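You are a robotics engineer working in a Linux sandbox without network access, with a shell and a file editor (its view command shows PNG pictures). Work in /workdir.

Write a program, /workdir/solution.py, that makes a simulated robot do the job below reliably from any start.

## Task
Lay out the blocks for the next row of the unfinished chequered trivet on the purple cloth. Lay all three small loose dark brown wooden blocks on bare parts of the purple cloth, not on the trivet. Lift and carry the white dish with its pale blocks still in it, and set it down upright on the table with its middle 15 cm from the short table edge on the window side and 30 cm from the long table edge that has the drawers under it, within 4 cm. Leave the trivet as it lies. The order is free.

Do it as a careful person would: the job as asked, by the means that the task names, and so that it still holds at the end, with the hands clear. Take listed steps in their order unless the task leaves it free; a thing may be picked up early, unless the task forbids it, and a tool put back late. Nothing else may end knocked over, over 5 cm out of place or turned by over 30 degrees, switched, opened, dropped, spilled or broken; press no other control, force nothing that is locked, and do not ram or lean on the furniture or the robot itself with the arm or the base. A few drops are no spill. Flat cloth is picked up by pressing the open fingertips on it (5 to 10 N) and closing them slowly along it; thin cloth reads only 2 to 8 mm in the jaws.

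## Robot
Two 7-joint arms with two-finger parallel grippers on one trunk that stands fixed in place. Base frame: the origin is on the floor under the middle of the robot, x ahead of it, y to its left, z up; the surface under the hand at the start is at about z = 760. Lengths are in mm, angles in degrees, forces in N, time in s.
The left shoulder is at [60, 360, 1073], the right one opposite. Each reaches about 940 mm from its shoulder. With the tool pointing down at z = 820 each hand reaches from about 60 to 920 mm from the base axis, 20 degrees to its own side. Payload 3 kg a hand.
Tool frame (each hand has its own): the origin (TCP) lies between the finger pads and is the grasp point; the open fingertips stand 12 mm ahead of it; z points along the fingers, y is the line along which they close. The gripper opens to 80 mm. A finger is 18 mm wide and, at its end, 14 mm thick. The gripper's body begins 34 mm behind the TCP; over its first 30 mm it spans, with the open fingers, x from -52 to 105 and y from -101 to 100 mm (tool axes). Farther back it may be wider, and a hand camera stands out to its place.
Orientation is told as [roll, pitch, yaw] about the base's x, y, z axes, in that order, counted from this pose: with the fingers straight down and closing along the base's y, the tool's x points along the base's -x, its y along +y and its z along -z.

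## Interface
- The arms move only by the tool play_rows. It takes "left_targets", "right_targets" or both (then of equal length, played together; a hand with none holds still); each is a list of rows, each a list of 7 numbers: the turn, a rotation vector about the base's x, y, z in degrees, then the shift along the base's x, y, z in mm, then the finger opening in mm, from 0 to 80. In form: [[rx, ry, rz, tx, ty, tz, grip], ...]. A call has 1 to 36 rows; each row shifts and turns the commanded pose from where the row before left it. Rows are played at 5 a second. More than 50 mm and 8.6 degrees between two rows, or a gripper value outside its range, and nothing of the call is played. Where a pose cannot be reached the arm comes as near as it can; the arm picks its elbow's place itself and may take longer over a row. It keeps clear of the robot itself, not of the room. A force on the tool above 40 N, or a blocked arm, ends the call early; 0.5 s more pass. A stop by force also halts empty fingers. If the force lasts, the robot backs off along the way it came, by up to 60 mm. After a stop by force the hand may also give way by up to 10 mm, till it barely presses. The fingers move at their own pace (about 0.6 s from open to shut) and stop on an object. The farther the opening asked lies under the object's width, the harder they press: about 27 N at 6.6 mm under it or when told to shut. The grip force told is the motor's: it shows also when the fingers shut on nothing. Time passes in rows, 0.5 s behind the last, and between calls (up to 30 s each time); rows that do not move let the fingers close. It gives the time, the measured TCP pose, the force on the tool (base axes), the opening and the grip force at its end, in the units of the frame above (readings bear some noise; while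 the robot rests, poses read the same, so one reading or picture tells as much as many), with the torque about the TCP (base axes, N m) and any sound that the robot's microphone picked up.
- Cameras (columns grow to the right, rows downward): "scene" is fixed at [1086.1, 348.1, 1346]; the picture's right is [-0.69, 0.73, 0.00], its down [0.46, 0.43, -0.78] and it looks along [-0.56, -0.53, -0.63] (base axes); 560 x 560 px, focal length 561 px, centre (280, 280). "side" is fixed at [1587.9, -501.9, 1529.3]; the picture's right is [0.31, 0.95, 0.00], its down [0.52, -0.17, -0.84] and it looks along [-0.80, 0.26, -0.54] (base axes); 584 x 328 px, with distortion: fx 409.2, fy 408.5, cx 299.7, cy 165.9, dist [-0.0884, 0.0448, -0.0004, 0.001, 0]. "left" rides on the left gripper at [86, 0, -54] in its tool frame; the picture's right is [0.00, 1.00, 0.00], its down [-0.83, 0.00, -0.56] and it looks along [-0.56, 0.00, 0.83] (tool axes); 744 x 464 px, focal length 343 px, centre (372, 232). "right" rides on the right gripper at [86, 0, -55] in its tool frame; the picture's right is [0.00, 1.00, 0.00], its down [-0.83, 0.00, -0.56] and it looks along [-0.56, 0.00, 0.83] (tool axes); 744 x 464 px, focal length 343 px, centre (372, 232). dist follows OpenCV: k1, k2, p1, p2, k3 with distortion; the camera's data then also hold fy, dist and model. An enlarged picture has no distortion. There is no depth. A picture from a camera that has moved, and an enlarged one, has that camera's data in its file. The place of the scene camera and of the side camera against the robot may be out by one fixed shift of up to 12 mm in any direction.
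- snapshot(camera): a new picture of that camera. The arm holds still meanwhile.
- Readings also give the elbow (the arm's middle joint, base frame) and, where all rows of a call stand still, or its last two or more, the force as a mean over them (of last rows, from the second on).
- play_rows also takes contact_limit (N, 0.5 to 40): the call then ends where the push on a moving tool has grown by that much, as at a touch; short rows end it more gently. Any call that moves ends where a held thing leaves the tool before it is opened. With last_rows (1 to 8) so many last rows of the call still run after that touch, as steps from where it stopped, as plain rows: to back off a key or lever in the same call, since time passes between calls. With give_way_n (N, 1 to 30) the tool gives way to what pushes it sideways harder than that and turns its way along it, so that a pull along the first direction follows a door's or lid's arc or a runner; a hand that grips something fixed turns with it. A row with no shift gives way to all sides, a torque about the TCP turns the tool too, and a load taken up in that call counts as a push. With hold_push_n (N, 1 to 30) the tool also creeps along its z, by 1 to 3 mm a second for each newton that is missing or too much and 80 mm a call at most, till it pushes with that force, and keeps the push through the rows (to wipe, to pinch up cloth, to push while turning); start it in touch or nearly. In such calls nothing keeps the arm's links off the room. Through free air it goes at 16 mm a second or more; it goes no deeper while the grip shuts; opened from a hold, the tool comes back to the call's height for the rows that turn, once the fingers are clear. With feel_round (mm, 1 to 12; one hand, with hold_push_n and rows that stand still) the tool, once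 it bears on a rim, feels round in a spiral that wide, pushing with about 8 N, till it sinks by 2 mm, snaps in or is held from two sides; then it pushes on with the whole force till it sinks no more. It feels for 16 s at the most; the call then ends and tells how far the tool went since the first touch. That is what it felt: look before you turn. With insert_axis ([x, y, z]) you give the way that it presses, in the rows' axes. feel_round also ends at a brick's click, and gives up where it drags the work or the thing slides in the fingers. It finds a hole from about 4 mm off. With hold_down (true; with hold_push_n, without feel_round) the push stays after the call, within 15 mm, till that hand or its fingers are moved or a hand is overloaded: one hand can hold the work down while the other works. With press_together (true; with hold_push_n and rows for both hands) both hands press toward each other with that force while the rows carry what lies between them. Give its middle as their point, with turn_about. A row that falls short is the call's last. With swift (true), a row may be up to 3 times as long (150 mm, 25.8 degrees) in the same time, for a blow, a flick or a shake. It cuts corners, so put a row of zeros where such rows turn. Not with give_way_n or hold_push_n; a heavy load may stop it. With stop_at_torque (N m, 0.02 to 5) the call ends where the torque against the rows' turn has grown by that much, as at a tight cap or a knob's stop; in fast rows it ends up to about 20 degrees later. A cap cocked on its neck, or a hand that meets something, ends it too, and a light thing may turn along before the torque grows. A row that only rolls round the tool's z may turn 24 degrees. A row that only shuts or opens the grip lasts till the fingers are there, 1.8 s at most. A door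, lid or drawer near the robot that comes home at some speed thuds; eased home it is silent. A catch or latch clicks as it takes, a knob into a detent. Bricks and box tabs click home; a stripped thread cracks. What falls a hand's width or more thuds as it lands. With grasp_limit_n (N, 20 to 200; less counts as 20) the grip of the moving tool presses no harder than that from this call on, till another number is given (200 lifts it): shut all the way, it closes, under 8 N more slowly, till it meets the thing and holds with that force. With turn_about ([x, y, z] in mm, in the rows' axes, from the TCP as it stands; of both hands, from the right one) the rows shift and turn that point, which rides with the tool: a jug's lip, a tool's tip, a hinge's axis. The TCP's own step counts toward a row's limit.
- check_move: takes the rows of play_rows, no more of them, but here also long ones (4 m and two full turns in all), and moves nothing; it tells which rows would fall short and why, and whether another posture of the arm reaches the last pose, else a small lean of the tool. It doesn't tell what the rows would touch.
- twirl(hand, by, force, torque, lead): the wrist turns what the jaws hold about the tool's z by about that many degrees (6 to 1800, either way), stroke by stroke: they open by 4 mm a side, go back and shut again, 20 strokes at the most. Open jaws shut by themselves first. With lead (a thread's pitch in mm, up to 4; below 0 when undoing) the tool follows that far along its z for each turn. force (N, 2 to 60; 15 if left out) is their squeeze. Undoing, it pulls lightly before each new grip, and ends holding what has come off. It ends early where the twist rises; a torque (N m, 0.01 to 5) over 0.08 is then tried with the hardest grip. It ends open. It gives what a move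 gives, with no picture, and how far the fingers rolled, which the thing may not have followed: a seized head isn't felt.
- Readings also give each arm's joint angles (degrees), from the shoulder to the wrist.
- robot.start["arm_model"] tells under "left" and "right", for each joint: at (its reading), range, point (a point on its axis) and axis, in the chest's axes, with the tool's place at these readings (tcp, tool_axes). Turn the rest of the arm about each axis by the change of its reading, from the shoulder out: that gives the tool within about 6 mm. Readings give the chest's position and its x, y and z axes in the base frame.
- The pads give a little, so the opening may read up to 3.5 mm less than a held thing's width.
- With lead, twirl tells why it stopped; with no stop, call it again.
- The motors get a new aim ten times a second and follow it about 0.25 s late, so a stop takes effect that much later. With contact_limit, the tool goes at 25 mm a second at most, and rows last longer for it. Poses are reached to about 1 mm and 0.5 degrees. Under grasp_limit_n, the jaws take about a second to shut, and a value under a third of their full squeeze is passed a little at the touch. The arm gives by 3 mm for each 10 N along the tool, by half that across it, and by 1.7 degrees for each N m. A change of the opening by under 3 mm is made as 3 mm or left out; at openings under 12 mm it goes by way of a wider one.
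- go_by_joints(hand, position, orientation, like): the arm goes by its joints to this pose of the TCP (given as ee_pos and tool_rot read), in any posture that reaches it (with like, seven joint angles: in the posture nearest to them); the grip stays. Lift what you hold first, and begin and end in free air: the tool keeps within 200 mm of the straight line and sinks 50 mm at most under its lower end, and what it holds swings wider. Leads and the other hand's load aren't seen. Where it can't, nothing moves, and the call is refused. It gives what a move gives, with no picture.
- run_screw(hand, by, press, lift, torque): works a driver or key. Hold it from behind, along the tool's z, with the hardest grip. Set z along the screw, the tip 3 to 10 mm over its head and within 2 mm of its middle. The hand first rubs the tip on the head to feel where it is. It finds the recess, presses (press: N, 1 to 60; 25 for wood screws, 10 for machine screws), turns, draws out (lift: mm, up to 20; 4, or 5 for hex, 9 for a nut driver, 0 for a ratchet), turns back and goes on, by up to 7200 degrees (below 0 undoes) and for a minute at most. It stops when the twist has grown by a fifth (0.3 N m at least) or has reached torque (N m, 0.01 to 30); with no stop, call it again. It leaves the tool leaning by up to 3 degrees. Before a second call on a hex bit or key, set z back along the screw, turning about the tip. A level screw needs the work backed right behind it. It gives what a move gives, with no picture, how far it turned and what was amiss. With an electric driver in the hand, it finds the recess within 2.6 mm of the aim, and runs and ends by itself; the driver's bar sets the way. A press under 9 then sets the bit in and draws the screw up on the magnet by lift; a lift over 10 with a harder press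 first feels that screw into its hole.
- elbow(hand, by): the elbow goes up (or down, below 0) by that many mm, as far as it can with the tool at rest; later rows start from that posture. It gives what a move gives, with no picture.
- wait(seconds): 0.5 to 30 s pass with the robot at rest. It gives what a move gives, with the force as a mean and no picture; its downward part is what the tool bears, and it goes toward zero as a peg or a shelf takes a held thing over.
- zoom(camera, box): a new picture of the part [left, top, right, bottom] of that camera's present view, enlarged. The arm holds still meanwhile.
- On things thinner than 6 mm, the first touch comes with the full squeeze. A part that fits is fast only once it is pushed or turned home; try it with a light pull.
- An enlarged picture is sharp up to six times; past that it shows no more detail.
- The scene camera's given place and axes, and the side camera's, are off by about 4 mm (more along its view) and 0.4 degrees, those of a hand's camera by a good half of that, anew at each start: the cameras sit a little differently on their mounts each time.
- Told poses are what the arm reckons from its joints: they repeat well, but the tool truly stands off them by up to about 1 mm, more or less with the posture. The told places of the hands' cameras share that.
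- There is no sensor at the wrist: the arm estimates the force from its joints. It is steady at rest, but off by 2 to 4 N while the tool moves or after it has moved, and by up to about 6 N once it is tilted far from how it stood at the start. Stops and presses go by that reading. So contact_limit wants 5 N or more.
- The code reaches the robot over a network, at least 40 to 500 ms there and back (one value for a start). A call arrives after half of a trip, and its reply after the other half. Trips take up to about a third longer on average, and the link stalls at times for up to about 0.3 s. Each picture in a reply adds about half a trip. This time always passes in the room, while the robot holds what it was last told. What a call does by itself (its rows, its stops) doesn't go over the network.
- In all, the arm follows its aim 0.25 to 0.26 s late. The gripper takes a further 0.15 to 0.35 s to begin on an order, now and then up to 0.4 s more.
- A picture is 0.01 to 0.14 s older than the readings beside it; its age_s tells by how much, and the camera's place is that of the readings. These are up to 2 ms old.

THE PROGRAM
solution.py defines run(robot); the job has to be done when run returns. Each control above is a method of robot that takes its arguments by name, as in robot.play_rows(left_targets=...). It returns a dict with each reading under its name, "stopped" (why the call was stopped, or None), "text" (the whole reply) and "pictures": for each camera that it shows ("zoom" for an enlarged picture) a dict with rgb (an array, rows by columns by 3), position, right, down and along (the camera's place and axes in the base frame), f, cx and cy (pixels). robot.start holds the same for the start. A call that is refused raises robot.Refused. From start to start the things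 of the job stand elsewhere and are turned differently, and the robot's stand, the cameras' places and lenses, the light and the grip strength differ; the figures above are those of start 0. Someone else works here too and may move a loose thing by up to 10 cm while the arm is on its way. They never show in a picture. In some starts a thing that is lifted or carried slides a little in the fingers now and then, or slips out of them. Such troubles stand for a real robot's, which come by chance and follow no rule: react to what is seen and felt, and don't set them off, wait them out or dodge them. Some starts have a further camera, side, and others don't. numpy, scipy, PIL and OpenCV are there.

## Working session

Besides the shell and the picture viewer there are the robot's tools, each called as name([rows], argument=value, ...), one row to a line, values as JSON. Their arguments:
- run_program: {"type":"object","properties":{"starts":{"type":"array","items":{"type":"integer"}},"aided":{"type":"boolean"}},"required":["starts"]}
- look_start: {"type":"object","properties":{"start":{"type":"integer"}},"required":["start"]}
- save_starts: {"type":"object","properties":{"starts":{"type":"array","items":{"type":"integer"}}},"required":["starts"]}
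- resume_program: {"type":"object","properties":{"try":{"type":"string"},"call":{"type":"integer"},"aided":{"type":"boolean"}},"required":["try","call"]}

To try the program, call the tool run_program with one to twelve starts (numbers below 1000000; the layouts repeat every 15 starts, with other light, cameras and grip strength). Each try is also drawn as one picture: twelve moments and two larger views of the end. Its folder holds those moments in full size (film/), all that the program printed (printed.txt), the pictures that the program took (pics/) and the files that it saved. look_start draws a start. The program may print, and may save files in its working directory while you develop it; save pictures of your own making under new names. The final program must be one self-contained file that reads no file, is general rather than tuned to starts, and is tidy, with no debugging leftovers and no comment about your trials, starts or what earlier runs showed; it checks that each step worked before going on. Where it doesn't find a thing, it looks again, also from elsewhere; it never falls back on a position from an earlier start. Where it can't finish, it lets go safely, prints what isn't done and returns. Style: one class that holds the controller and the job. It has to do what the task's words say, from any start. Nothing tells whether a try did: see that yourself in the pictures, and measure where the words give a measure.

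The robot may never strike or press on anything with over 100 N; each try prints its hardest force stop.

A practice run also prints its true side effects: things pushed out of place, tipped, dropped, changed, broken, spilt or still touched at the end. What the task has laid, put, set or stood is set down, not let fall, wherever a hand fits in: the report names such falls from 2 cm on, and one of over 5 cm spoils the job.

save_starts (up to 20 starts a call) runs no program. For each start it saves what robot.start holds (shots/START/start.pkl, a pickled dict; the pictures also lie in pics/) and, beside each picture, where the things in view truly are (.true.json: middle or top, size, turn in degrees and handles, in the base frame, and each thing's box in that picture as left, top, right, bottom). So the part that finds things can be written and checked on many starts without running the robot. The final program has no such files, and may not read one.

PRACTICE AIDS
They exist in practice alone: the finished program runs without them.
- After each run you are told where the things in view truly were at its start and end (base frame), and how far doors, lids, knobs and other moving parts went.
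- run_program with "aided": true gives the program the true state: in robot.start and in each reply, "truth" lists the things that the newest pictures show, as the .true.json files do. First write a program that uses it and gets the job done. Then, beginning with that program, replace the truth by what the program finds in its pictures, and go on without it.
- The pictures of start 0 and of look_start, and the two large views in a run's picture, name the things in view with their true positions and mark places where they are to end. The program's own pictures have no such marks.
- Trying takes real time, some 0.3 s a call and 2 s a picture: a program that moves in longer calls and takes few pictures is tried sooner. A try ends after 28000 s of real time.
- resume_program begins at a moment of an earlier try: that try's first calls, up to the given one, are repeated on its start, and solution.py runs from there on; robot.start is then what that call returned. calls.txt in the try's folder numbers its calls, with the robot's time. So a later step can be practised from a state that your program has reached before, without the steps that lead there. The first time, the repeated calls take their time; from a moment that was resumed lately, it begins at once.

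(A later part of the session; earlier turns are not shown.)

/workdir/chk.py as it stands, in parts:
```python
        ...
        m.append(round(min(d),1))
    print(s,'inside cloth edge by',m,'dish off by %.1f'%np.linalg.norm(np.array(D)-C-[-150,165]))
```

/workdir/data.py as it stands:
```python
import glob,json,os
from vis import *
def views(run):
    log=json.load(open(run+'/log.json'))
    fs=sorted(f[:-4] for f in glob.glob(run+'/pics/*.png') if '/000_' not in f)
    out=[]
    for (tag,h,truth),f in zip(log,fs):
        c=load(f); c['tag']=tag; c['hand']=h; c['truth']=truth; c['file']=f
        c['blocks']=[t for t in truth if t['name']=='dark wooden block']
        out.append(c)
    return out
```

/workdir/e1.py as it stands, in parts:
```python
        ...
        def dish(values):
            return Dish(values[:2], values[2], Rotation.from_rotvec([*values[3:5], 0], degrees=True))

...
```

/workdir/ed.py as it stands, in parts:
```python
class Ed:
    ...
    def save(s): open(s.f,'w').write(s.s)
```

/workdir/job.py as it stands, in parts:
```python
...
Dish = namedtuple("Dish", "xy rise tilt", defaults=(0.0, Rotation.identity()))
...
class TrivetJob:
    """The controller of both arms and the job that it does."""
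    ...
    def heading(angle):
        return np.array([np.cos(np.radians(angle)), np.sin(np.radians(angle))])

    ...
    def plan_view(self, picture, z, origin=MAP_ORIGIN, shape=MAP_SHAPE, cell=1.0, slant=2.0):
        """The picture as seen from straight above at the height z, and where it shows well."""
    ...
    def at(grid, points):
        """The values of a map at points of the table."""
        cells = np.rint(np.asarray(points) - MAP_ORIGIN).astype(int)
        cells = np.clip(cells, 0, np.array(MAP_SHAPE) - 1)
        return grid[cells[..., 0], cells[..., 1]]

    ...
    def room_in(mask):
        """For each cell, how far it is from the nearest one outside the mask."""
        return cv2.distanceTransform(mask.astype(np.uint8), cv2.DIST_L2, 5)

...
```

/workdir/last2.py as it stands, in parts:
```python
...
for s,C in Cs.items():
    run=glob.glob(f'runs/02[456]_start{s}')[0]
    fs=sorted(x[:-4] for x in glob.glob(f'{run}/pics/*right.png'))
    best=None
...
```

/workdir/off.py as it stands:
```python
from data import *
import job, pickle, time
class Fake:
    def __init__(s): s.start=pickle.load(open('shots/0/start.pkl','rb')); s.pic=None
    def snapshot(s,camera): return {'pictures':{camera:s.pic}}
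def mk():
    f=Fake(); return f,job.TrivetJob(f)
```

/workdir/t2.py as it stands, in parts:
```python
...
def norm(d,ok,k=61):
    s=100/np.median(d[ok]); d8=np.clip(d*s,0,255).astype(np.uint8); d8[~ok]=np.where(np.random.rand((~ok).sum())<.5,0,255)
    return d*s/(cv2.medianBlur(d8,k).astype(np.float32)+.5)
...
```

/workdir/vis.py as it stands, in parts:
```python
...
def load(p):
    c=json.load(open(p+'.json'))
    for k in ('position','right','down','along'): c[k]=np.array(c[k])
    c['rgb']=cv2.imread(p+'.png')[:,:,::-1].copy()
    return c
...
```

View /workdir/v/a.png

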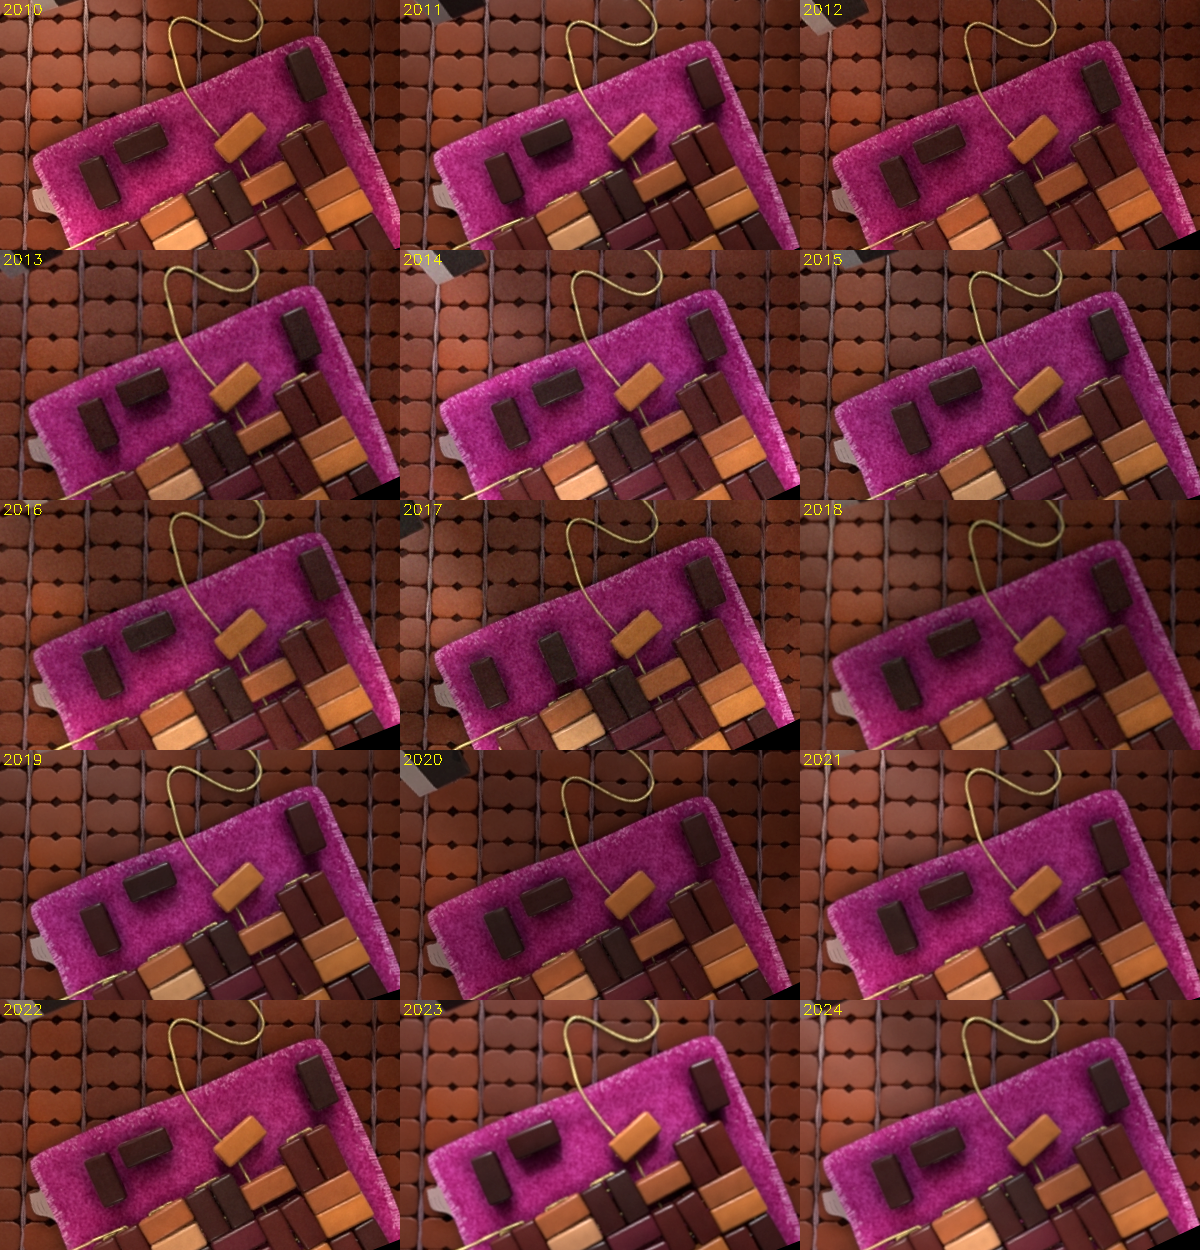

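```bash
cd /workdir; cat > last3.py <<'EOF'
import sys,glob
from off import *
f,J=mk()
Cs={2010:(850,-95),2011:(850,-45),2012:(850,5),2013:(850,5),2014:(850,5),2015:(850,-95),2016:(850,-45),2017:(850,55),2018:(900,-95),2019:(850,-95),2020:(850,5),2021:(850,-95),2022:(850,-45),2023:(850,-45),2024:(850,5)}
ims=[]
for s,C in Cs.items():
    run=glob.glob(f'runs/02[456]_start{s}')[0]
    fs=sorted(x[:-4] for x in glob.glob(f'{run}/pics/*right.png'))
    c=load(fs[-1]); c['error']=np.zeros(6)
    rgb,seen=J.plan_view(c,775,np.array(C)+[-250,65],(200,200),1.)
    im=rgb.astype(np.uint8); cv2.putText(im,str(s),(2,14),0,.5,(255,255,0)); ims.append(im)
save('v/b.png',np.vstack([np.hstack(ims[i:i+5]) for i in range(0,len(ims),5)]))
EOF
python3 last3.py
cat > stale.py <<'EOF'


# stale positions: the program believes a thing to be where it no longer is
_tr, _bn, _ld = TrivetJob.transfer, TrivetJob.block_near, TrivetJob.locate_dish
_st = dict(n=0, blind=False, d=0)
def _tr2(self, block, spot):
    _st['n'] += 1
    if _st['n'] in (1, 3, 5):
        size = {1: 95, 3: 60, 5: 30}[_st['n']]
        room = self.room_in(self.plain)
        for a in range(200, 560, 30):
            xy = block.xy + size * self.heading(a)
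            if self.at(room, xy) > 22 and all(np.linalg.norm(xy - b.xy) > 28 for b in self.blocks):
                break
        fake = block._replace(xy=xy)
        self.blocks = [b for b in self.blocks if b is not block] + [fake]
        _st['blind'] = _st['n'] == 3
        print('stale block', block.xy.round(), '->', xy.round(), 'blind' * _st['blind'])
        block = fake
    r = _tr(self, block, spot)
    _st['blind'] = False
    print('transfer', block.xy.round(), r)
    return r
def _bn2(self, xy, within):
    return True if _st['blind'] and within == 7 else _bn(self, xy, within)
def _ld2(self):
    r = _ld(self)
    _st['d'] += 1
    print('dish seen', self.dish and self.dish.xy.round())
    if _st['d'] in (1, 2):
        self.dish = Dish(self.dish.xy + {1: [70, 60], 2: [-25, -15]}[_st['d']])
        print('stale dish', self.dish.xy.round())
    return r
TrivetJob.transfer, TrivetJob.block_near, TrivetJob.locate_dish = _tr2, _bn2, _ld2
EOF
cat job.py stale.py > solution.py; head -5 runs/026_start2023/calls.txt
```

```text
1 2.7 s play_rows
2 5.3 s play_rows
3 5.6 s snapshot
4 8.7 s play_rows
5 9.0 s snapshot
```

View /workdir/v/b.png

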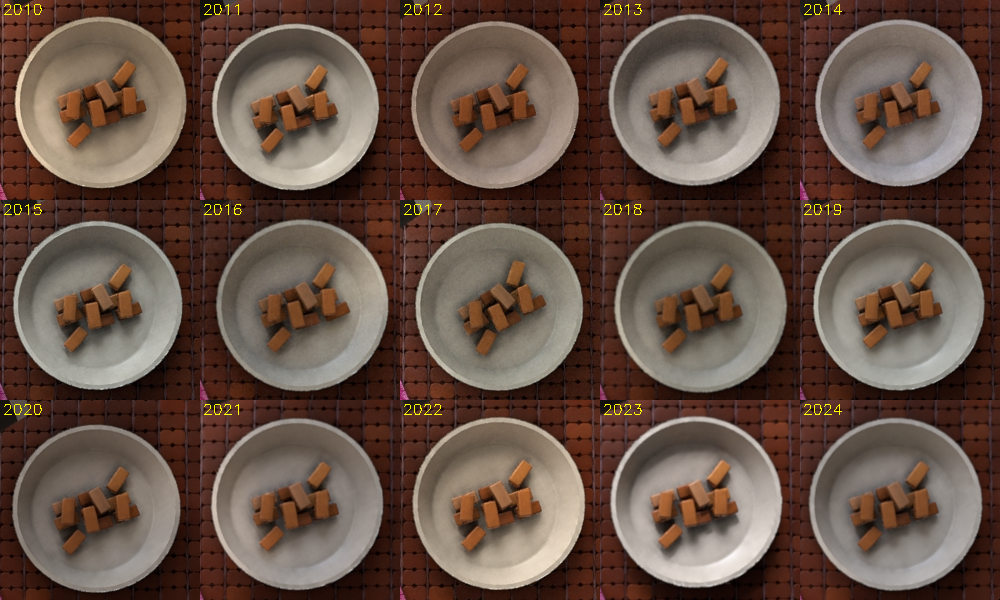

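resume_program(try="026_start2023", call=1, aided=false)

```text
start 2023: the program ran to its end; ended at 425 s after 165 calls; force stops 0; side effects: none; picture: runs/027_start2023/film.png
truly, at the start (base frame, mm): dark wooden block middle [661.0, 47.0, 764.0], turned -29.0 degrees; microfibre cloth middle [850.0, -45.0, 761.0], its own corners [[910.0, 65.0, 762.0], [727.0, -11.0, 762.0], [789.0, -157.0, 762.0], [974.0, -76.0, 762.0]], 100% lying open; dark wooden block middle [725.0, 83.0, 764.0], turned 108.0 degrees; dark wooden block middle [622.0, 106.0, 764.0], turned -169.0 degrees; white dish middle [750.0, -420.0, 772.0], turned 180.0 degrees; bamboo mat top [1300.0, -210.0, 760.0], turned -180.0 degrees; line spool middle [686.0, -268.0, 771.0], turned 180.0 degrees; threading needle middle [690.0, -142.0, 761.0], turned -80.0 degrees; spool line middle [745.0, -283.0, 764.0]; pale wooden block middle [717.0, -397.0, 768.0], turned -32.0 degrees; working line middle [732.0, -67.0, 762.0]; pale wooden block middle [748.0, -394.0, 776.0], turned 8.0 degrees; pale wooden block middle [740.0, -397.0, 768.0], turned -69.0 degrees; pale wooden block middle [741.0, -417.0, 776.0], turned 32.0 degrees; pale wooden block middle [753.0, -387.0, 768.0], turned -68.0 degrees; pale wooden block middle [736.0, -425.0, 768.0], turned -69.0 degrees
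truly, at the end (base frame, mm): dark wooden block middle [798.0, -123.0, 767.0], turned 22.0 degrees; microfibre cloth middle [850.0, -45.0, 761.0], its own corners [[910.0, 65.0, 762.0], [727.0, -11.0, 762.0], [789.0, -157.0, 762.0], [974.0, -76.0, 762.0]], 100% lying open; dark wooden block middle [750.0, -17.0, 768.0], turned 23.0 degrees; dark wooden block middle [781.0, -101.0, 767.0], turned 113.0 degrees; white dish middle [703.0, 113.0, 772.0], turned 174.0 degrees; rubber stamp middle [615.0, -550.0, 797.0], turned -180.0 degrees; ink pad middle [750.0, -570.0, 768.0], turned -90.0 degrees; line spool middle [686.0, -268.0, 771.0], turned 180.0 degrees
truly, parts that move: block pair turns from 0 (shut) to 16 (open) degrees: -1.5 at the start, -1.5 to -1.5 on the way, -1.5 at the end; block pair turns from 0 (shut) to 16 (open) degrees: 0 at the start, 0 to 0.1 on the way, 0.1 at the end; block pair turns from 0 (shut) to 16 (open) degrees: -0.1 at the start, -0.1 to -0 on the way, -0 at the end; block pair turns from 0 (shut) to 16 (open) degrees: 0.1 at the start, 0.1 to 0.1 on the way, 0.1 at the end; block pair turns from 0 (shut) to 16 (open) degrees: 0.1 at the start, 0.1 to 0.1 on the way, 0.1 at the end; block pair turns from 0 (shut) to 16 (open) degrees: 0 at the start, 0 to 0 on the way, 0 at the end; block pair turns from 0 (shut) to 16 (open) degrees: -0.1 at the start, -0.1 to -0 on the way, -0 at the end; block pair turns from 0 (shut) to 16 (open) degrees: -0.8 at the start, -0.8 to -0.8 on the way, -0.8 at the end
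stale block [662.  46.] -> [601. -27.] 
transfer [601. -27.] False
transfer [662.  46.] True
stale block [623. 104.] -> [613.  45.] blind
transfer [613.  45.] False
transfer [624. 105.] True
stale block [727.  82.] -> [699.  71.] 
transfer [699.  71.] False
transfer [725.  82.] True
dish seen [ 751. -422.]
stale dish [ 821. -362.]
dish seen [ 752. -421.]
stale dish [ 727. -436.]
dish seen [ 751. -421.]
dish seen [704. 113.]
dish seen [704. 112.]
Done: the blocks lie on the cloth and the dish stands at its place.
```

resume_program(try="025_start2018", call=1, aided=false)

```text
start 2018: the program ran to its end; ended at 449 s after 167 calls; force stops 0; side effects: none; picture: runs/028_start2018/film.png
truly, at the start (base frame, mm): dark wooden block middle [719.0, -71.0, 764.0], turned -136.0 degrees; microfibre cloth middle [900.0, -95.0, 761.0], its own corners [[960.0, 15.0, 762.0], [777.0, -61.0, 762.0], [839.0, -207.0, 762.0], [1024.0, -126.0, 762.0]], 100% lying open; dark wooden block middle [821.0, 29.0, 764.0], turned -146.0 degrees; dark wooden block middle [641.0, -176.0, 764.0], turned -67.0 degrees; white dish middle [800.0, -470.0, 772.0], turned 180.0 degrees; bamboo mat top [1350.0, -261.0, 760.0], turned 180.0 degrees; line spool middle [736.0, -319.0, 771.0], turned 180.0 degrees; threading needle middle [740.0, -193.0, 761.0], turned -80.0 degrees; block pair middle [837.0, -67.0, 767.0], turned to -0.1 degrees (shut 0.0, open 16.0); block pair middle [860.0, -55.0, 767.0], turned to -0.1 degrees (shut 0.0, open 16.0); block pair middle [882.0, -43.0, 767.0], turned to -1.5 degrees (shut 0.0, open 16.0); spool line middle [795.0, -333.0, 764.0]; block pair middle [905.0, -30.0, 767.0], turned to 0.0 degrees (shut 0.0, open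 16.0); working line middle [782.0, -118.0, 762.0]; outer strung block middle [828.0, -102.0, 766.0], turned -48.0 degrees; block pair middle [928.0, -18.0, 767.0], turned to 0.1 degrees (shut 0.0, open 16.0)
truly, at the end (base frame, mm): dark wooden block middle [827.0, -145.0, 767.0], turned -67.0 degrees; microfibre cloth middle [900.0, -95.0, 761.0], its own corners [[960.0, 15.0, 762.0], [777.0, -61.0, 762.0], [839.0, -207.0, 762.0], [1024.0, -126.0, 762.0]], 100% lying open; dark wooden block middle [801.0, -67.0, 768.0], turned -157.0 degrees; dark wooden block middle [847.0, -169.0, 767.0], turned 23.0 degrees; white dish middle [755.0, 65.0, 772.0], turned 176.0 degrees; bamboo mat top [1350.0, -261.0, 760.0], turned 180.0 degrees; rubber stamp middle [665.0, -600.0, 797.0], turned 180.0 degrees; line spool middle [736.0, -319.0, 771.0], turned 180.0 degrees; ink pad middle [799.0, -620.0, 768.0], turned -90.0 degrees
truly, parts that move: block pair turns from 0 (shut) to 16 (open) degrees: -0.1 at the start, -0.1 to -0 on the way, -0 at the end; block pair turns from 0 (shut) to 16 (open) degrees: -0.1 at the start, -0.1 to -0 on the way, -0 at the end; block pair turns from 0 (shut) to 16 (open) degrees: -1.5 at the start, -1.5 to -1.5 on the way, -1.5 at the end; block pair turns from 0 (shut) to 16 (open) degrees: 0 at the start, 0 to 0.1 on the way, 0.1 at the end; block pair turns from 0 (shut) to 16 (open) degrees: 0.1 at the start, 0.1 to 0.1 on the way, 0.1 at the end; block pair turns from 0 (shut) to 16 (open) degrees: -0.1 at the start, -0.1 to -0 on the way, -0 at the end; block pair turns from 0 (shut) to 16 (open) degrees: -0.8 at the start, -0.8 to -0.8 on the way, -0.8 at the end; block pair turns from 0 (shut) to 16 (open) degrees: 0 at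 the start, 0 to 0 on the way, 0 at the end
stale block [720. -71.] -> [ 659. -144.] 
transfer [ 659. -144.] False
transfer [ 642. -176.] True
stale block [720. -71.] -> [664. -92.] blind
transfer [664. -92.] False
transfer [720. -71.] True
stale block [821.  29.] -> [793.  18.] 
transfer [793.  18.] False
transfer [821.  29.] True
dish seen [ 802. -470.]
stale dish [ 872. -410.]
dish seen [ 802. -469.]
stale dish [ 777. -484.]
dish seen [ 802. -470.]
dish seen [757.  66.]
dish seen [757.  66.]
Done: the blocks lie on the cloth and the dish stands at its place.
```

```bash
cd /workdir; cp job.py solution.py; cmp solution.py runs/026_start2024/solution.py && echo identical; tail -5 solution.py
```

```text
identical
            print("Done: the blocks lie on the cloth and the dish stands at its place.")


def run(robot):
    TrivetJob(robot).run()
```

run_program(starts=[48206,73002,120455,555018,901237], aided=false)

```text
start 48206: the program ran to its end; ended at 403 s after 147 calls; force stops 0; side effects: none; picture: runs/029_start48206/film.png
truly, at the start (base frame, mm): dark wooden block middle [677.0, 95.0, 764.0], turned 155.0 degrees; microfibre cloth middle [850.0, -95.0, 761.0], its own corners [[910.0, 15.0, 762.0], [727.0, -61.0, 762.0], [789.0, -207.0, 762.0], [974.0, -126.0, 762.0]], 100% lying open; dark wooden block middle [904.0, 63.0, 764.0], turned 100.0 degrees; dark wooden block middle [749.0, 87.0, 764.0], turned 86.0 degrees; white dish middle [750.0, -470.0, 772.0], turned 180.0 degrees; bamboo mat top [1300.0, -261.0, 760.0], turned 180.0 degrees; line spool middle [686.0, -319.0, 771.0], turned 180.0 degrees; threading needle middle [690.0, -193.0, 761.0], turned -80.0 degrees; spool line middle [745.0, -333.0,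 764.0]; working line middle [732.0, -118.0, 762.0]; pale wooden block middle [716.0, -447.0, 768.0], turned -33.0 degrees; pale wooden block middle [747.0, -444.0, 776.0], turned 7.0 degrees; pale wooden block middle [740.0, -447.0, 768.0], turned -69.0 degrees; pale wooden block middle [753.0, -438.0, 768.0], turned -68.0 degrees; outer strung block middle [778.0, -102.0, 766.0], turned -48.0 degrees; pale wooden block middle [740.0, -468.0, 776.0], turned 32.0 degrees
truly, at the end (base frame, mm): dark wooden block middle [798.0, -169.0, 767.0], turned -157.0 degrees; microfibre cloth middle [850.0, -95.0, 761.0], its own corners [[910.0, 15.0, 762.0], [727.0, -61.0, 762.0], [789.0, -207.0, 762.0], [974.0, -126.0, 762.0]], 100% lying open; dark wooden block middle [749.0, -69.0, 768.0], turned 23.0 degrees; dark wooden block middle [778.0, -148.0, 767.0], turned 112.0 degrees; white dish middle [710.0, 63.0, 772.0], turned 174.0 degrees; bamboo mat top [1300.0, -261.0, 760.0], turned 180.0 degrees; rubber stamp middle [615.0, -600.0, 797.0], turned 180.0 degrees; ink pad middle [749.0, -620.0, 768.0], turned -90.0 degrees; line spool middle [686.0, -319.0, 771.0], turned 180.0 degrees; spool line middle [745.0, -333.0, 764.0]
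truly, parts that move: block pair turns from 0 (shut) to 16 (open) degrees: -1.5 at the start, -1.5 to -1.5 on the way, -1.5 at the end; block pair turns from 0 (shut) to 16 (open) degrees: 0 at the start, 0 to 0.1 on the way, 0.1 at the end; block pair turns from 0 (shut) to 16 (open) degrees: -0.1 at the start, -0.1 to -0 on the way, -0 at the end; block pair turns from 0 (shut) to 16 (open) degrees: 0.1 at the start, 0.1 to 0.1 on the way, 0.1 at the end; block pair turns from 0 (shut) to 16 (open) degrees: -0.1 at the start, -0.1 to -0 on the way, -0 at the end; block pair turns from 0 (shut) to 16 (open) degrees: -0.8 at the start, -0.8 to -0.8 on the way, -0.8 at the end; block pair turns from 0 (shut) to 16 (open) degrees: 0 at the start, 0 to 0 on the way, 0 at the end; block pair turns from 0 (shut) to 16 (open) degrees: -0.1 at the start, -0.1 to -0 on the way, -0 at the end
Done: the blocks lie on the cloth and the dish stands at its place.

start 73002: the program ran to its end; ended at 436 s after 164 calls; force stops 0; side effects: none; picture: runs/029_start73002/film.png
truly, at the start (base frame, mm): dark wooden block middle [915.0, 166.0, 764.0], turned 171.0 degrees; microfibre cloth middle [850.0, -45.0, 761.0], its own corners [[910.0, 65.0, 762.0], [727.0, -11.0, 762.0], [789.0, -157.0, 762.0], [974.0, -76.0, 762.0]], 100% lying open; dark wooden block middle [797.0, 97.0, 764.0], turned -30.0 degrees; dark wooden block middle [790.0, 156.0, 764.0], turned 38.0 degrees; white dish middle [750.0, -420.0, 772.0], turned 180.0 degrees; bamboo mat top [1300.0, -211.0, 760.0], turned 180.0 degrees; line spool middle [686.0, -269.0, 771.0], turned 180.0 degrees; threading needle middle [690.0, -143.0, 761.0], turned -80.0 degrees; pale wooden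 block middle [716.0, -397.0, 768.0], turned -33.0 degrees; pale wooden block middle [747.0, -394.0, 776.0], turned 7.0 degrees; pale wooden block middle [740.0, -397.0, 768.0], turned -69.0 degrees; pale wooden block middle [741.0, -418.0, 776.0], turned 32.0 degrees; working line middle [732.0, -68.0, 762.0]; pale wooden block middle [753.0, -388.0, 768.0], turned -68.0 degrees; pale wooden block middle [736.0, -426.0, 768.0], turned -69.0 degrees; rubber stamp middle [615.0, -550.0, 797.0], turned 180.0 degrees
truly, at the end (base frame, mm): dark wooden block middle [750.0, -18.0, 768.0], turned -157.0 degrees; microfibre cloth middle [850.0, -45.0, 761.0], its own corners [[910.0, 65.0, 762.0], [727.0, -11.0, 762.0], [789.0, -157.0, 762.0], [974.0, -76.0, 762.0]], 100% lying open; dark wooden block middle [796.0, -119.0, 767.0], turned 23.0 degrees; dark wooden block middle [775.0, -93.0, 767.0], turned 112.0 degrees; white dish middle [702.0, 115.0, 772.0], turned 173.0 degrees; bamboo mat top [1300.0, -211.0, 760.0], turned 180.0 degrees; rubber stamp middle [615.0, -550.0, 797.0], turned 180.0 degrees; ink pad middle [750.0, -570.0, 768.0], turned -90.0 degrees; line spool middle [686.0, -269.0, 771.0], turned 180.0 degrees
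truly, parts that move: block pair turns from 0 (shut) to 16 (open) degrees: -1.5 at the start, -1.5 to -1.5 on the way, -1.5 at the end; block pair turns from 0 (shut) to 16 (open) degrees: 0 at the start, 0 to 0.1 on the way, 0.1 at the end; block pair turns from 0 (shut) to 16 (open) degrees: -0.1 at the start, -0.1 to -0 on the way, -0 at the end; block pair turns from 0 (shut) to 16 (open) degrees: 0.1 at the start, 0.1 to 0.1 on the way, 0.1 at the end; block pair turns from 0 (shut) to 16 (open) degrees: 0.1 at the start, 0.1 to 0.1 on the way, 0.1 at the end; block pair turns from 0 (shut) to 16 (open) degrees: 0 at the start, 0 to 0 on the way, 0 at the end; block pair turns from 0 (shut) to 16 (open) degrees: -0.1 at the start, -0.1 to -0 on the way, -0 at the end; block pair turns from 0 (shut) to 16 (open) degrees: -0.1 at the start, -0.1 to -0 on the way, -0 at the end
Done: the blocks lie on the cloth and the dish stands at its place.

start 120455: the program ran to its end; ended at 305 s after 128 calls; force stops 0; side effects: none; picture: runs/029_start120455/film.png
truly, at the start (base frame, mm): dark wooden block middle [898.0, 95.0, 764.0], turned -10.0 degrees; microfibre cloth middle [850.0, -95.0, 761.0], its own corners [[910.0, 15.0, 762.0], [727.0, -61.0, 762.0], [789.0, -207.0, 762.0], [974.0, -126.0, 762.0]], 100% lying open; dark wooden block middle [668.0, -36.0, 764.0], turned 53.0 degrees; dark wooden block middle [668.0, 39.0, 764.0], turned -152.0 degrees; white dish middle [750.0, -470.0, 772.0], turned 180.0 degrees; bamboo mat top [1300.0, -261.0, 760.0], turned 180.0 degrees; line spool middle [686.0, -319.0, 771.0], turned 180.0 degrees; spool line middle [745.0, -333.0, 764.0]; threading needle middle [690.0, -193.0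, 761.0], turned -80.0 degrees; pale wooden block middle [716.0, -447.0, 768.0], turned -33.0 degrees; pale wooden block middle [747.0, -444.0, 776.0], turned 7.0 degrees; pale wooden block middle [740.0, -447.0, 768.0], turned -69.0 degrees; pale wooden block middle [753.0, -438.0, 768.0], turned -68.0 degrees; pale wooden block middle [740.0, -468.0, 776.0], turned 32.0 degrees; pale wooden block middle [736.0, -476.0, 768.0], turned -69.0 degrees; pale wooden block middle [760.0, -476.0, 776.0], turned 14.0 degrees
truly, at the end (base frame, mm): dark wooden block middle [751.0, -70.0, 768.0], turned 24.0 degrees; microfibre cloth middle [850.0, -95.0, 761.0], its own corners [[910.0, 15.0, 762.0], [727.0, -61.0, 762.0], [789.0, -207.0, 762.0], [974.0, -126.0, 762.0]], 100% lying open; dark wooden block middle [800.0, -170.0, 767.0], turned 23.0 degrees; dark wooden block middle [781.0, -149.0, 767.0], turned -67.0 degrees; white dish middle [704.0, 66.0, 772.0], turned 174.0 degrees; bamboo mat top [1300.0, -261.0, 760.0], turned 180.0 degrees; rubber stamp middle [615.0, -600.0, 797.0], turned 180.0 degrees; ink pad middle [749.0, -620.0, 768.0], turned -90.0 degrees; line spool middle [686.0, -319.0, 771.0], turned 180.0 degrees; spool line middle [745.0, -333.0, 764.0]
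truly, parts that move: right table drawer slides from 0 (shut) to 300 (open) mm: 0 at the start, 0 to 0 on the way, 0 at the end; block pair turns from 0 (shut) to 16 (open) degrees: -1.5 at the start, -1.5 to -1.5 on the way, -1.5 at the end; block pair turns from 0 (shut) to 16 (open) degrees: 0 at the start, 0 to 0.1 on the way, 0.1 at the end; block pair turns from 0 (shut) to 16 (open) degrees: -0.1 at the start, -0.1 to -0 on the way, -0 at the end; block pair turns from 0 (shut) to 16 (open) degrees: 0.1 at the start, 0.1 to 0.1 on the way, 0.1 at the end; block pair turns from 0 (shut) to 16 (open) degrees: -0.1 at the start, -0.1 to -0 on the way, -0 at the end; block pair turns from 0 (shut) to 16 (open) degrees: -0.8 at the start, -0.8 to -0.8 on the way, -0.8 at the end; block pair turns from 0 (shut) to 16 (open) degrees: 0 at the start, 0 to 0 on the way, 0 at the end
Done: the blocks lie on the cloth and the dish stands at its place.

start 555018: the program ran to its end; ended at 372 s after 133 calls; force stops 0; side effects: none; picture: runs/029_start555018/film.png
truly, at the start (base frame, mm): dark wooden block middle [701.0, 210.0, 764.0], turned 25.0 degrees; microfibre cloth middle [850.0, 5.0, 761.0], its own corners [[910.0, 115.0, 762.0], [727.0, 39.0, 762.0], [789.0, -107.0, 762.0], [974.0, -26.0, 762.0]], 100% lying open; dark wooden block middle [680.0, 70.0, 764.0], turned -48.0 degrees; dark wooden block middle [811.0, 131.0, 764.0], turned -29.0 degrees; white dish middle [750.0, -370.0, 772.0], turned 180.0 degrees; bamboo mat top [1300.0, -160.0, 760.0], turned -180.0 degrees; line spool middle [686.0, -218.0, 771.0], turned 180.0 degrees; threading needle middle [690.0, -92.0, 761.0], turned -80.0 degrees; spool line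 middle [745.0, -233.0, 764.0]; pale wooden block middle [717.0, -347.0, 768.0], turned -32.0 degrees; pale wooden block middle [748.0, -344.0, 776.0], turned 8.0 degrees; pale wooden block middle [740.0, -347.0, 768.0], turned -69.0 degrees; pale wooden block middle [753.0, -337.0, 768.0], turned -68.0 degrees; pale wooden block middle [741.0, -367.0, 776.0], turned 32.0 degrees; working line middle [732.0, -17.0, 762.0]; pale wooden block middle [736.0, -375.0, 768.0], turned -69.0 degrees
truly, at the end (base frame, mm): dark wooden block middle [751.0, 33.0, 768.0], turned 23.0 degrees; microfibre cloth middle [850.0, 5.0, 761.0], its own corners [[910.0, 115.0, 762.0], [727.0, 39.0, 762.0], [789.0, -107.0, 762.0], [974.0, -26.0, 762.0]], 100% lying open; dark wooden block middle [800.0, -68.0, 767.0], turned 23.0 degrees; dark wooden block middle [781.0, -48.0, 767.0], turned -67.0 degrees; white dish middle [709.0, 164.0, 772.0], turned 175.0 degrees; bamboo mat top [1300.0, -160.0, 760.0], turned -180.0 degrees; rubber stamp middle [615.0, -500.0, 797.0], turned -180.0 degrees; ink pad middle [750.0, -520.0, 768.0], turned -90.0 degrees
truly, parts that move: block pair turns from 0 (shut) to 16 (open) degrees: -0.1 at the start, -0.1 to -0 on the way, -0 at the end; block pair turns from 0 (shut) to 16 (open) degrees: -1.5 at the start, -1.5 to -1.5 on the way, -1.5 at the end; block pair turns from 0 (shut) to 16 (open) degrees: -0.1 at the start, -0.1 to -0 on the way, -0 at the end; block pair turns from 0 (shut) to 16 (open) degrees: 0 at the start, 0 to 0.1 on the way, 0.1 at the end; block pair turns from 0 (shut) to 16 (open) degrees: 0.1 at the start, 0.1 to 0.1 on the way, 0.1 at the end; block pair turns from 0 (shut) to 16 (open) degrees: -0.1 at the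 start, -0.1 to -0 on the way, -0 at the end; block pair turns from 0 (shut) to 16 (open) degrees: -0.8 at the start, -0.8 to -0.8 on the way, -0.8 at the end; block pair turns from 0 (shut) to 16 (open) degrees: 0.1 at the start, 0.1 to 0.1 on the way, 0.1 at the end
Done: the blocks lie on the cloth and the dish stands at its place.

start 901237: the program ran to its end; ended at 319 s after 130 calls; force stops 0; side effects: none; picture: runs/029_start901237/film.png
truly, at the start (base frame, mm): dark wooden block middle [704.0, 263.0, 764.0], turned 174.0 degrees; microfibre cloth middle [850.0, 55.0, 761.0], its own corners [[910.0, 165.0, 762.0], [727.0, 89.0, 762.0], [789.0, -57.0, 762.0], [974.0, 24.0, 762.0]], 100% lying open; dark wooden block middle [675.0, 222.0, 764.0], turned -132.0 degrees; dark wooden block middle [646.0, 73.0, 764.0], turned 28.0 degrees; white dish middle [750.0, -320.0, 772.0], turned 180.0 degrees; bamboo mat top [1300.0, -110.0, 760.0], turned -180.0 degrees; line spool middle [686.0, -168.0, 771.0], turned 180.0 degrees; threading needle middle [690.0, -42.0, 761.0], turned -80.0 degrees; spool line middle [745.0, -183.0, 764.0]; pale wooden block middle [717.0, -297.0, 768.0], turned -32.0 degrees; working line middle [732.0, 33.0, 762.0]; pale wooden block middle [748.0, -294.0, 776.0], turned 8.0 degrees; pale wooden block middle [740.0, -297.0, 768.0], turned -69.0 degrees; pale wooden block middle [753.0, -287.0, 768.0], turned -68.0 degrees; pale wooden block middle [741.0, -317.0, 776.0], turned 32.0 degrees; pale wooden block middle [736.0, -325.0, 768.0], turned -69.0 degrees
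truly, at the end (base frame, mm): dark wooden block middle [788.0, 6.0, 767.0], turned -157.0 degrees; microfibre cloth middle [850.0, 55.0, 761.0], its own corners [[910.0, 165.0, 762.0], [727.0, 89.0, 762.0], [789.0, -57.0, 762.0], [974.0, 24.0, 762.0]], 100% lying open; dark wooden block middle [747.0, 85.0, 768.0], turned -157.0 degrees; dark wooden block middle [802.0, -29.0, 767.0], turned 23.0 degrees; white dish middle [705.0, 216.0, 772.0], turned -175.0 degrees; rubber stamp middle [615.0, -450.0, 797.0], turned -180.0 degrees; ink pad middle [750.0, -470.0, 768.0], turned -90.0 degrees; pale wooden block middle [669.0, 237.0, 768.0], turned -25.0 degrees; pale wooden block middle [698.0, 246.0, 776.0], turned 16.0 degrees; pale wooden block middle [703.0, 252.0, 768.0], turned -60.0 degrees
truly, parts that move: block pair turns from 0 (shut) to 16 (open) degrees: -0.1 at the start, -0.1 to -0 on the way, -0 at the end; block pair turns from 0 (shut) to 16 (open) degrees: -0.1 at the start, -0.1 to -0.1 on the way, -0.1 at the end; block pair turns from 0 (shut) to 16 (open) degrees: -1.5 at the start, -1.5 to -1.5 on the way, -1.5 at the end; block pair turns from 0 (shut) to 16 (open) degrees: 0 at the start, 0 to 0.1 on the way, 0.1 at the end; block pair turns from 0 (shut) to 16 (open) degrees: 0.1 at the start, 0.1 to 0.1 on the way, 0.1 at the end; block pair turns from 0 (shut) to 16 (open) degrees: -0.1 at the start, -0.1 to -0 on the way, -0 at the end; block pair turns from 0 (shut) to 16 (open) degrees: -0.8 at the start, -0.8 to -0.8 on the way, -0.8 at the end; block pair turns from 0 (shut) to 16 (open) degrees: 0.1 at the start, 0.1 to 0.1 on the way, 0.1 at the end
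Done: the blocks lie on the cloth and the dish stands at its place.
```

```bash
cd /workdir; cat > last4.py <<'EOF'
import sys,glob
from off import *
f,J=mk()
Cs={48206:(850,-95),73002:(850,-45),120455:(850,-95),555018:(850,5),901237:(850,55)}
D={48206:(710,63),73002:(702,115),120455:(704,66),555018:(709,164),901237:(705,216)}
rows=[]
for s,C in Cs.items():
    run=f'runs/029_start{s}'
    fs=sorted(x[:-4] for x in glob.glob(f'{run}/pics/*right.png'))
    best=None
    for fn in fs[-9:]:
        c=load(fn); c['error']=np.zeros(6)
        rgb,seen=J.plan_view(c,767,np.array(C)+[-140,-125],(200,400),.5)
        sc=seen.mean()*1000-c['position'][2]
        if best is None or sc>=best[0]: best=(sc,rgb)
    c=load(fs[-1]); c['error']=np.zeros(6)
    d,_=J.plan_view(c,775,np.array(C)+[-250,65],(200,200),1.)
    im=np.hstack([np.clip(best[1]*1.3,0,255),d]).astype(np.uint8); cv2.putText(im,str(s),(2,14),0,.5,(255,255,0)); rows.append(im)
    print(s,'dish off by %.1f'%np.linalg.norm(np.array(D[s])-C-[-150,165]))
rows.append(rows[0]*0)
save('v/a.png',np.vstack([np.hstack(rows[i:i+2]) for i in (0,2,4)]))
EOF
python3 last4.py; cmp job.py solution.py && echo final
```

```text
48206 dish off by 12.2
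73002 dish off by 5.4
120455 dish off by 5.7
555018 dish off by 10.8
901237 dish off by 6.4
final
```

View /workdir/v/a.png

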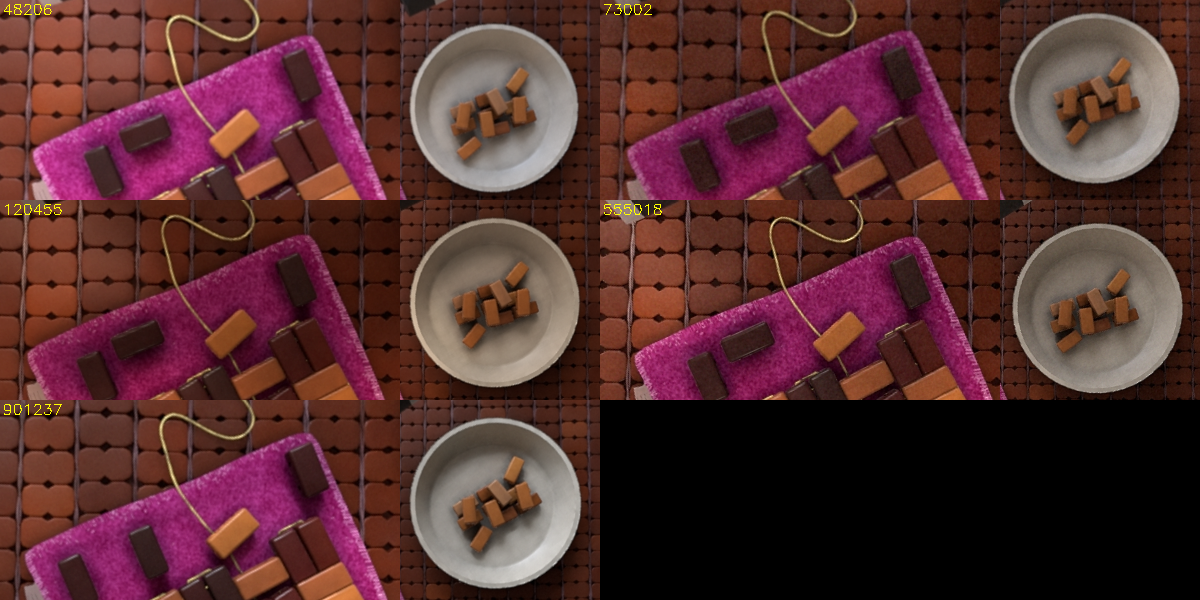

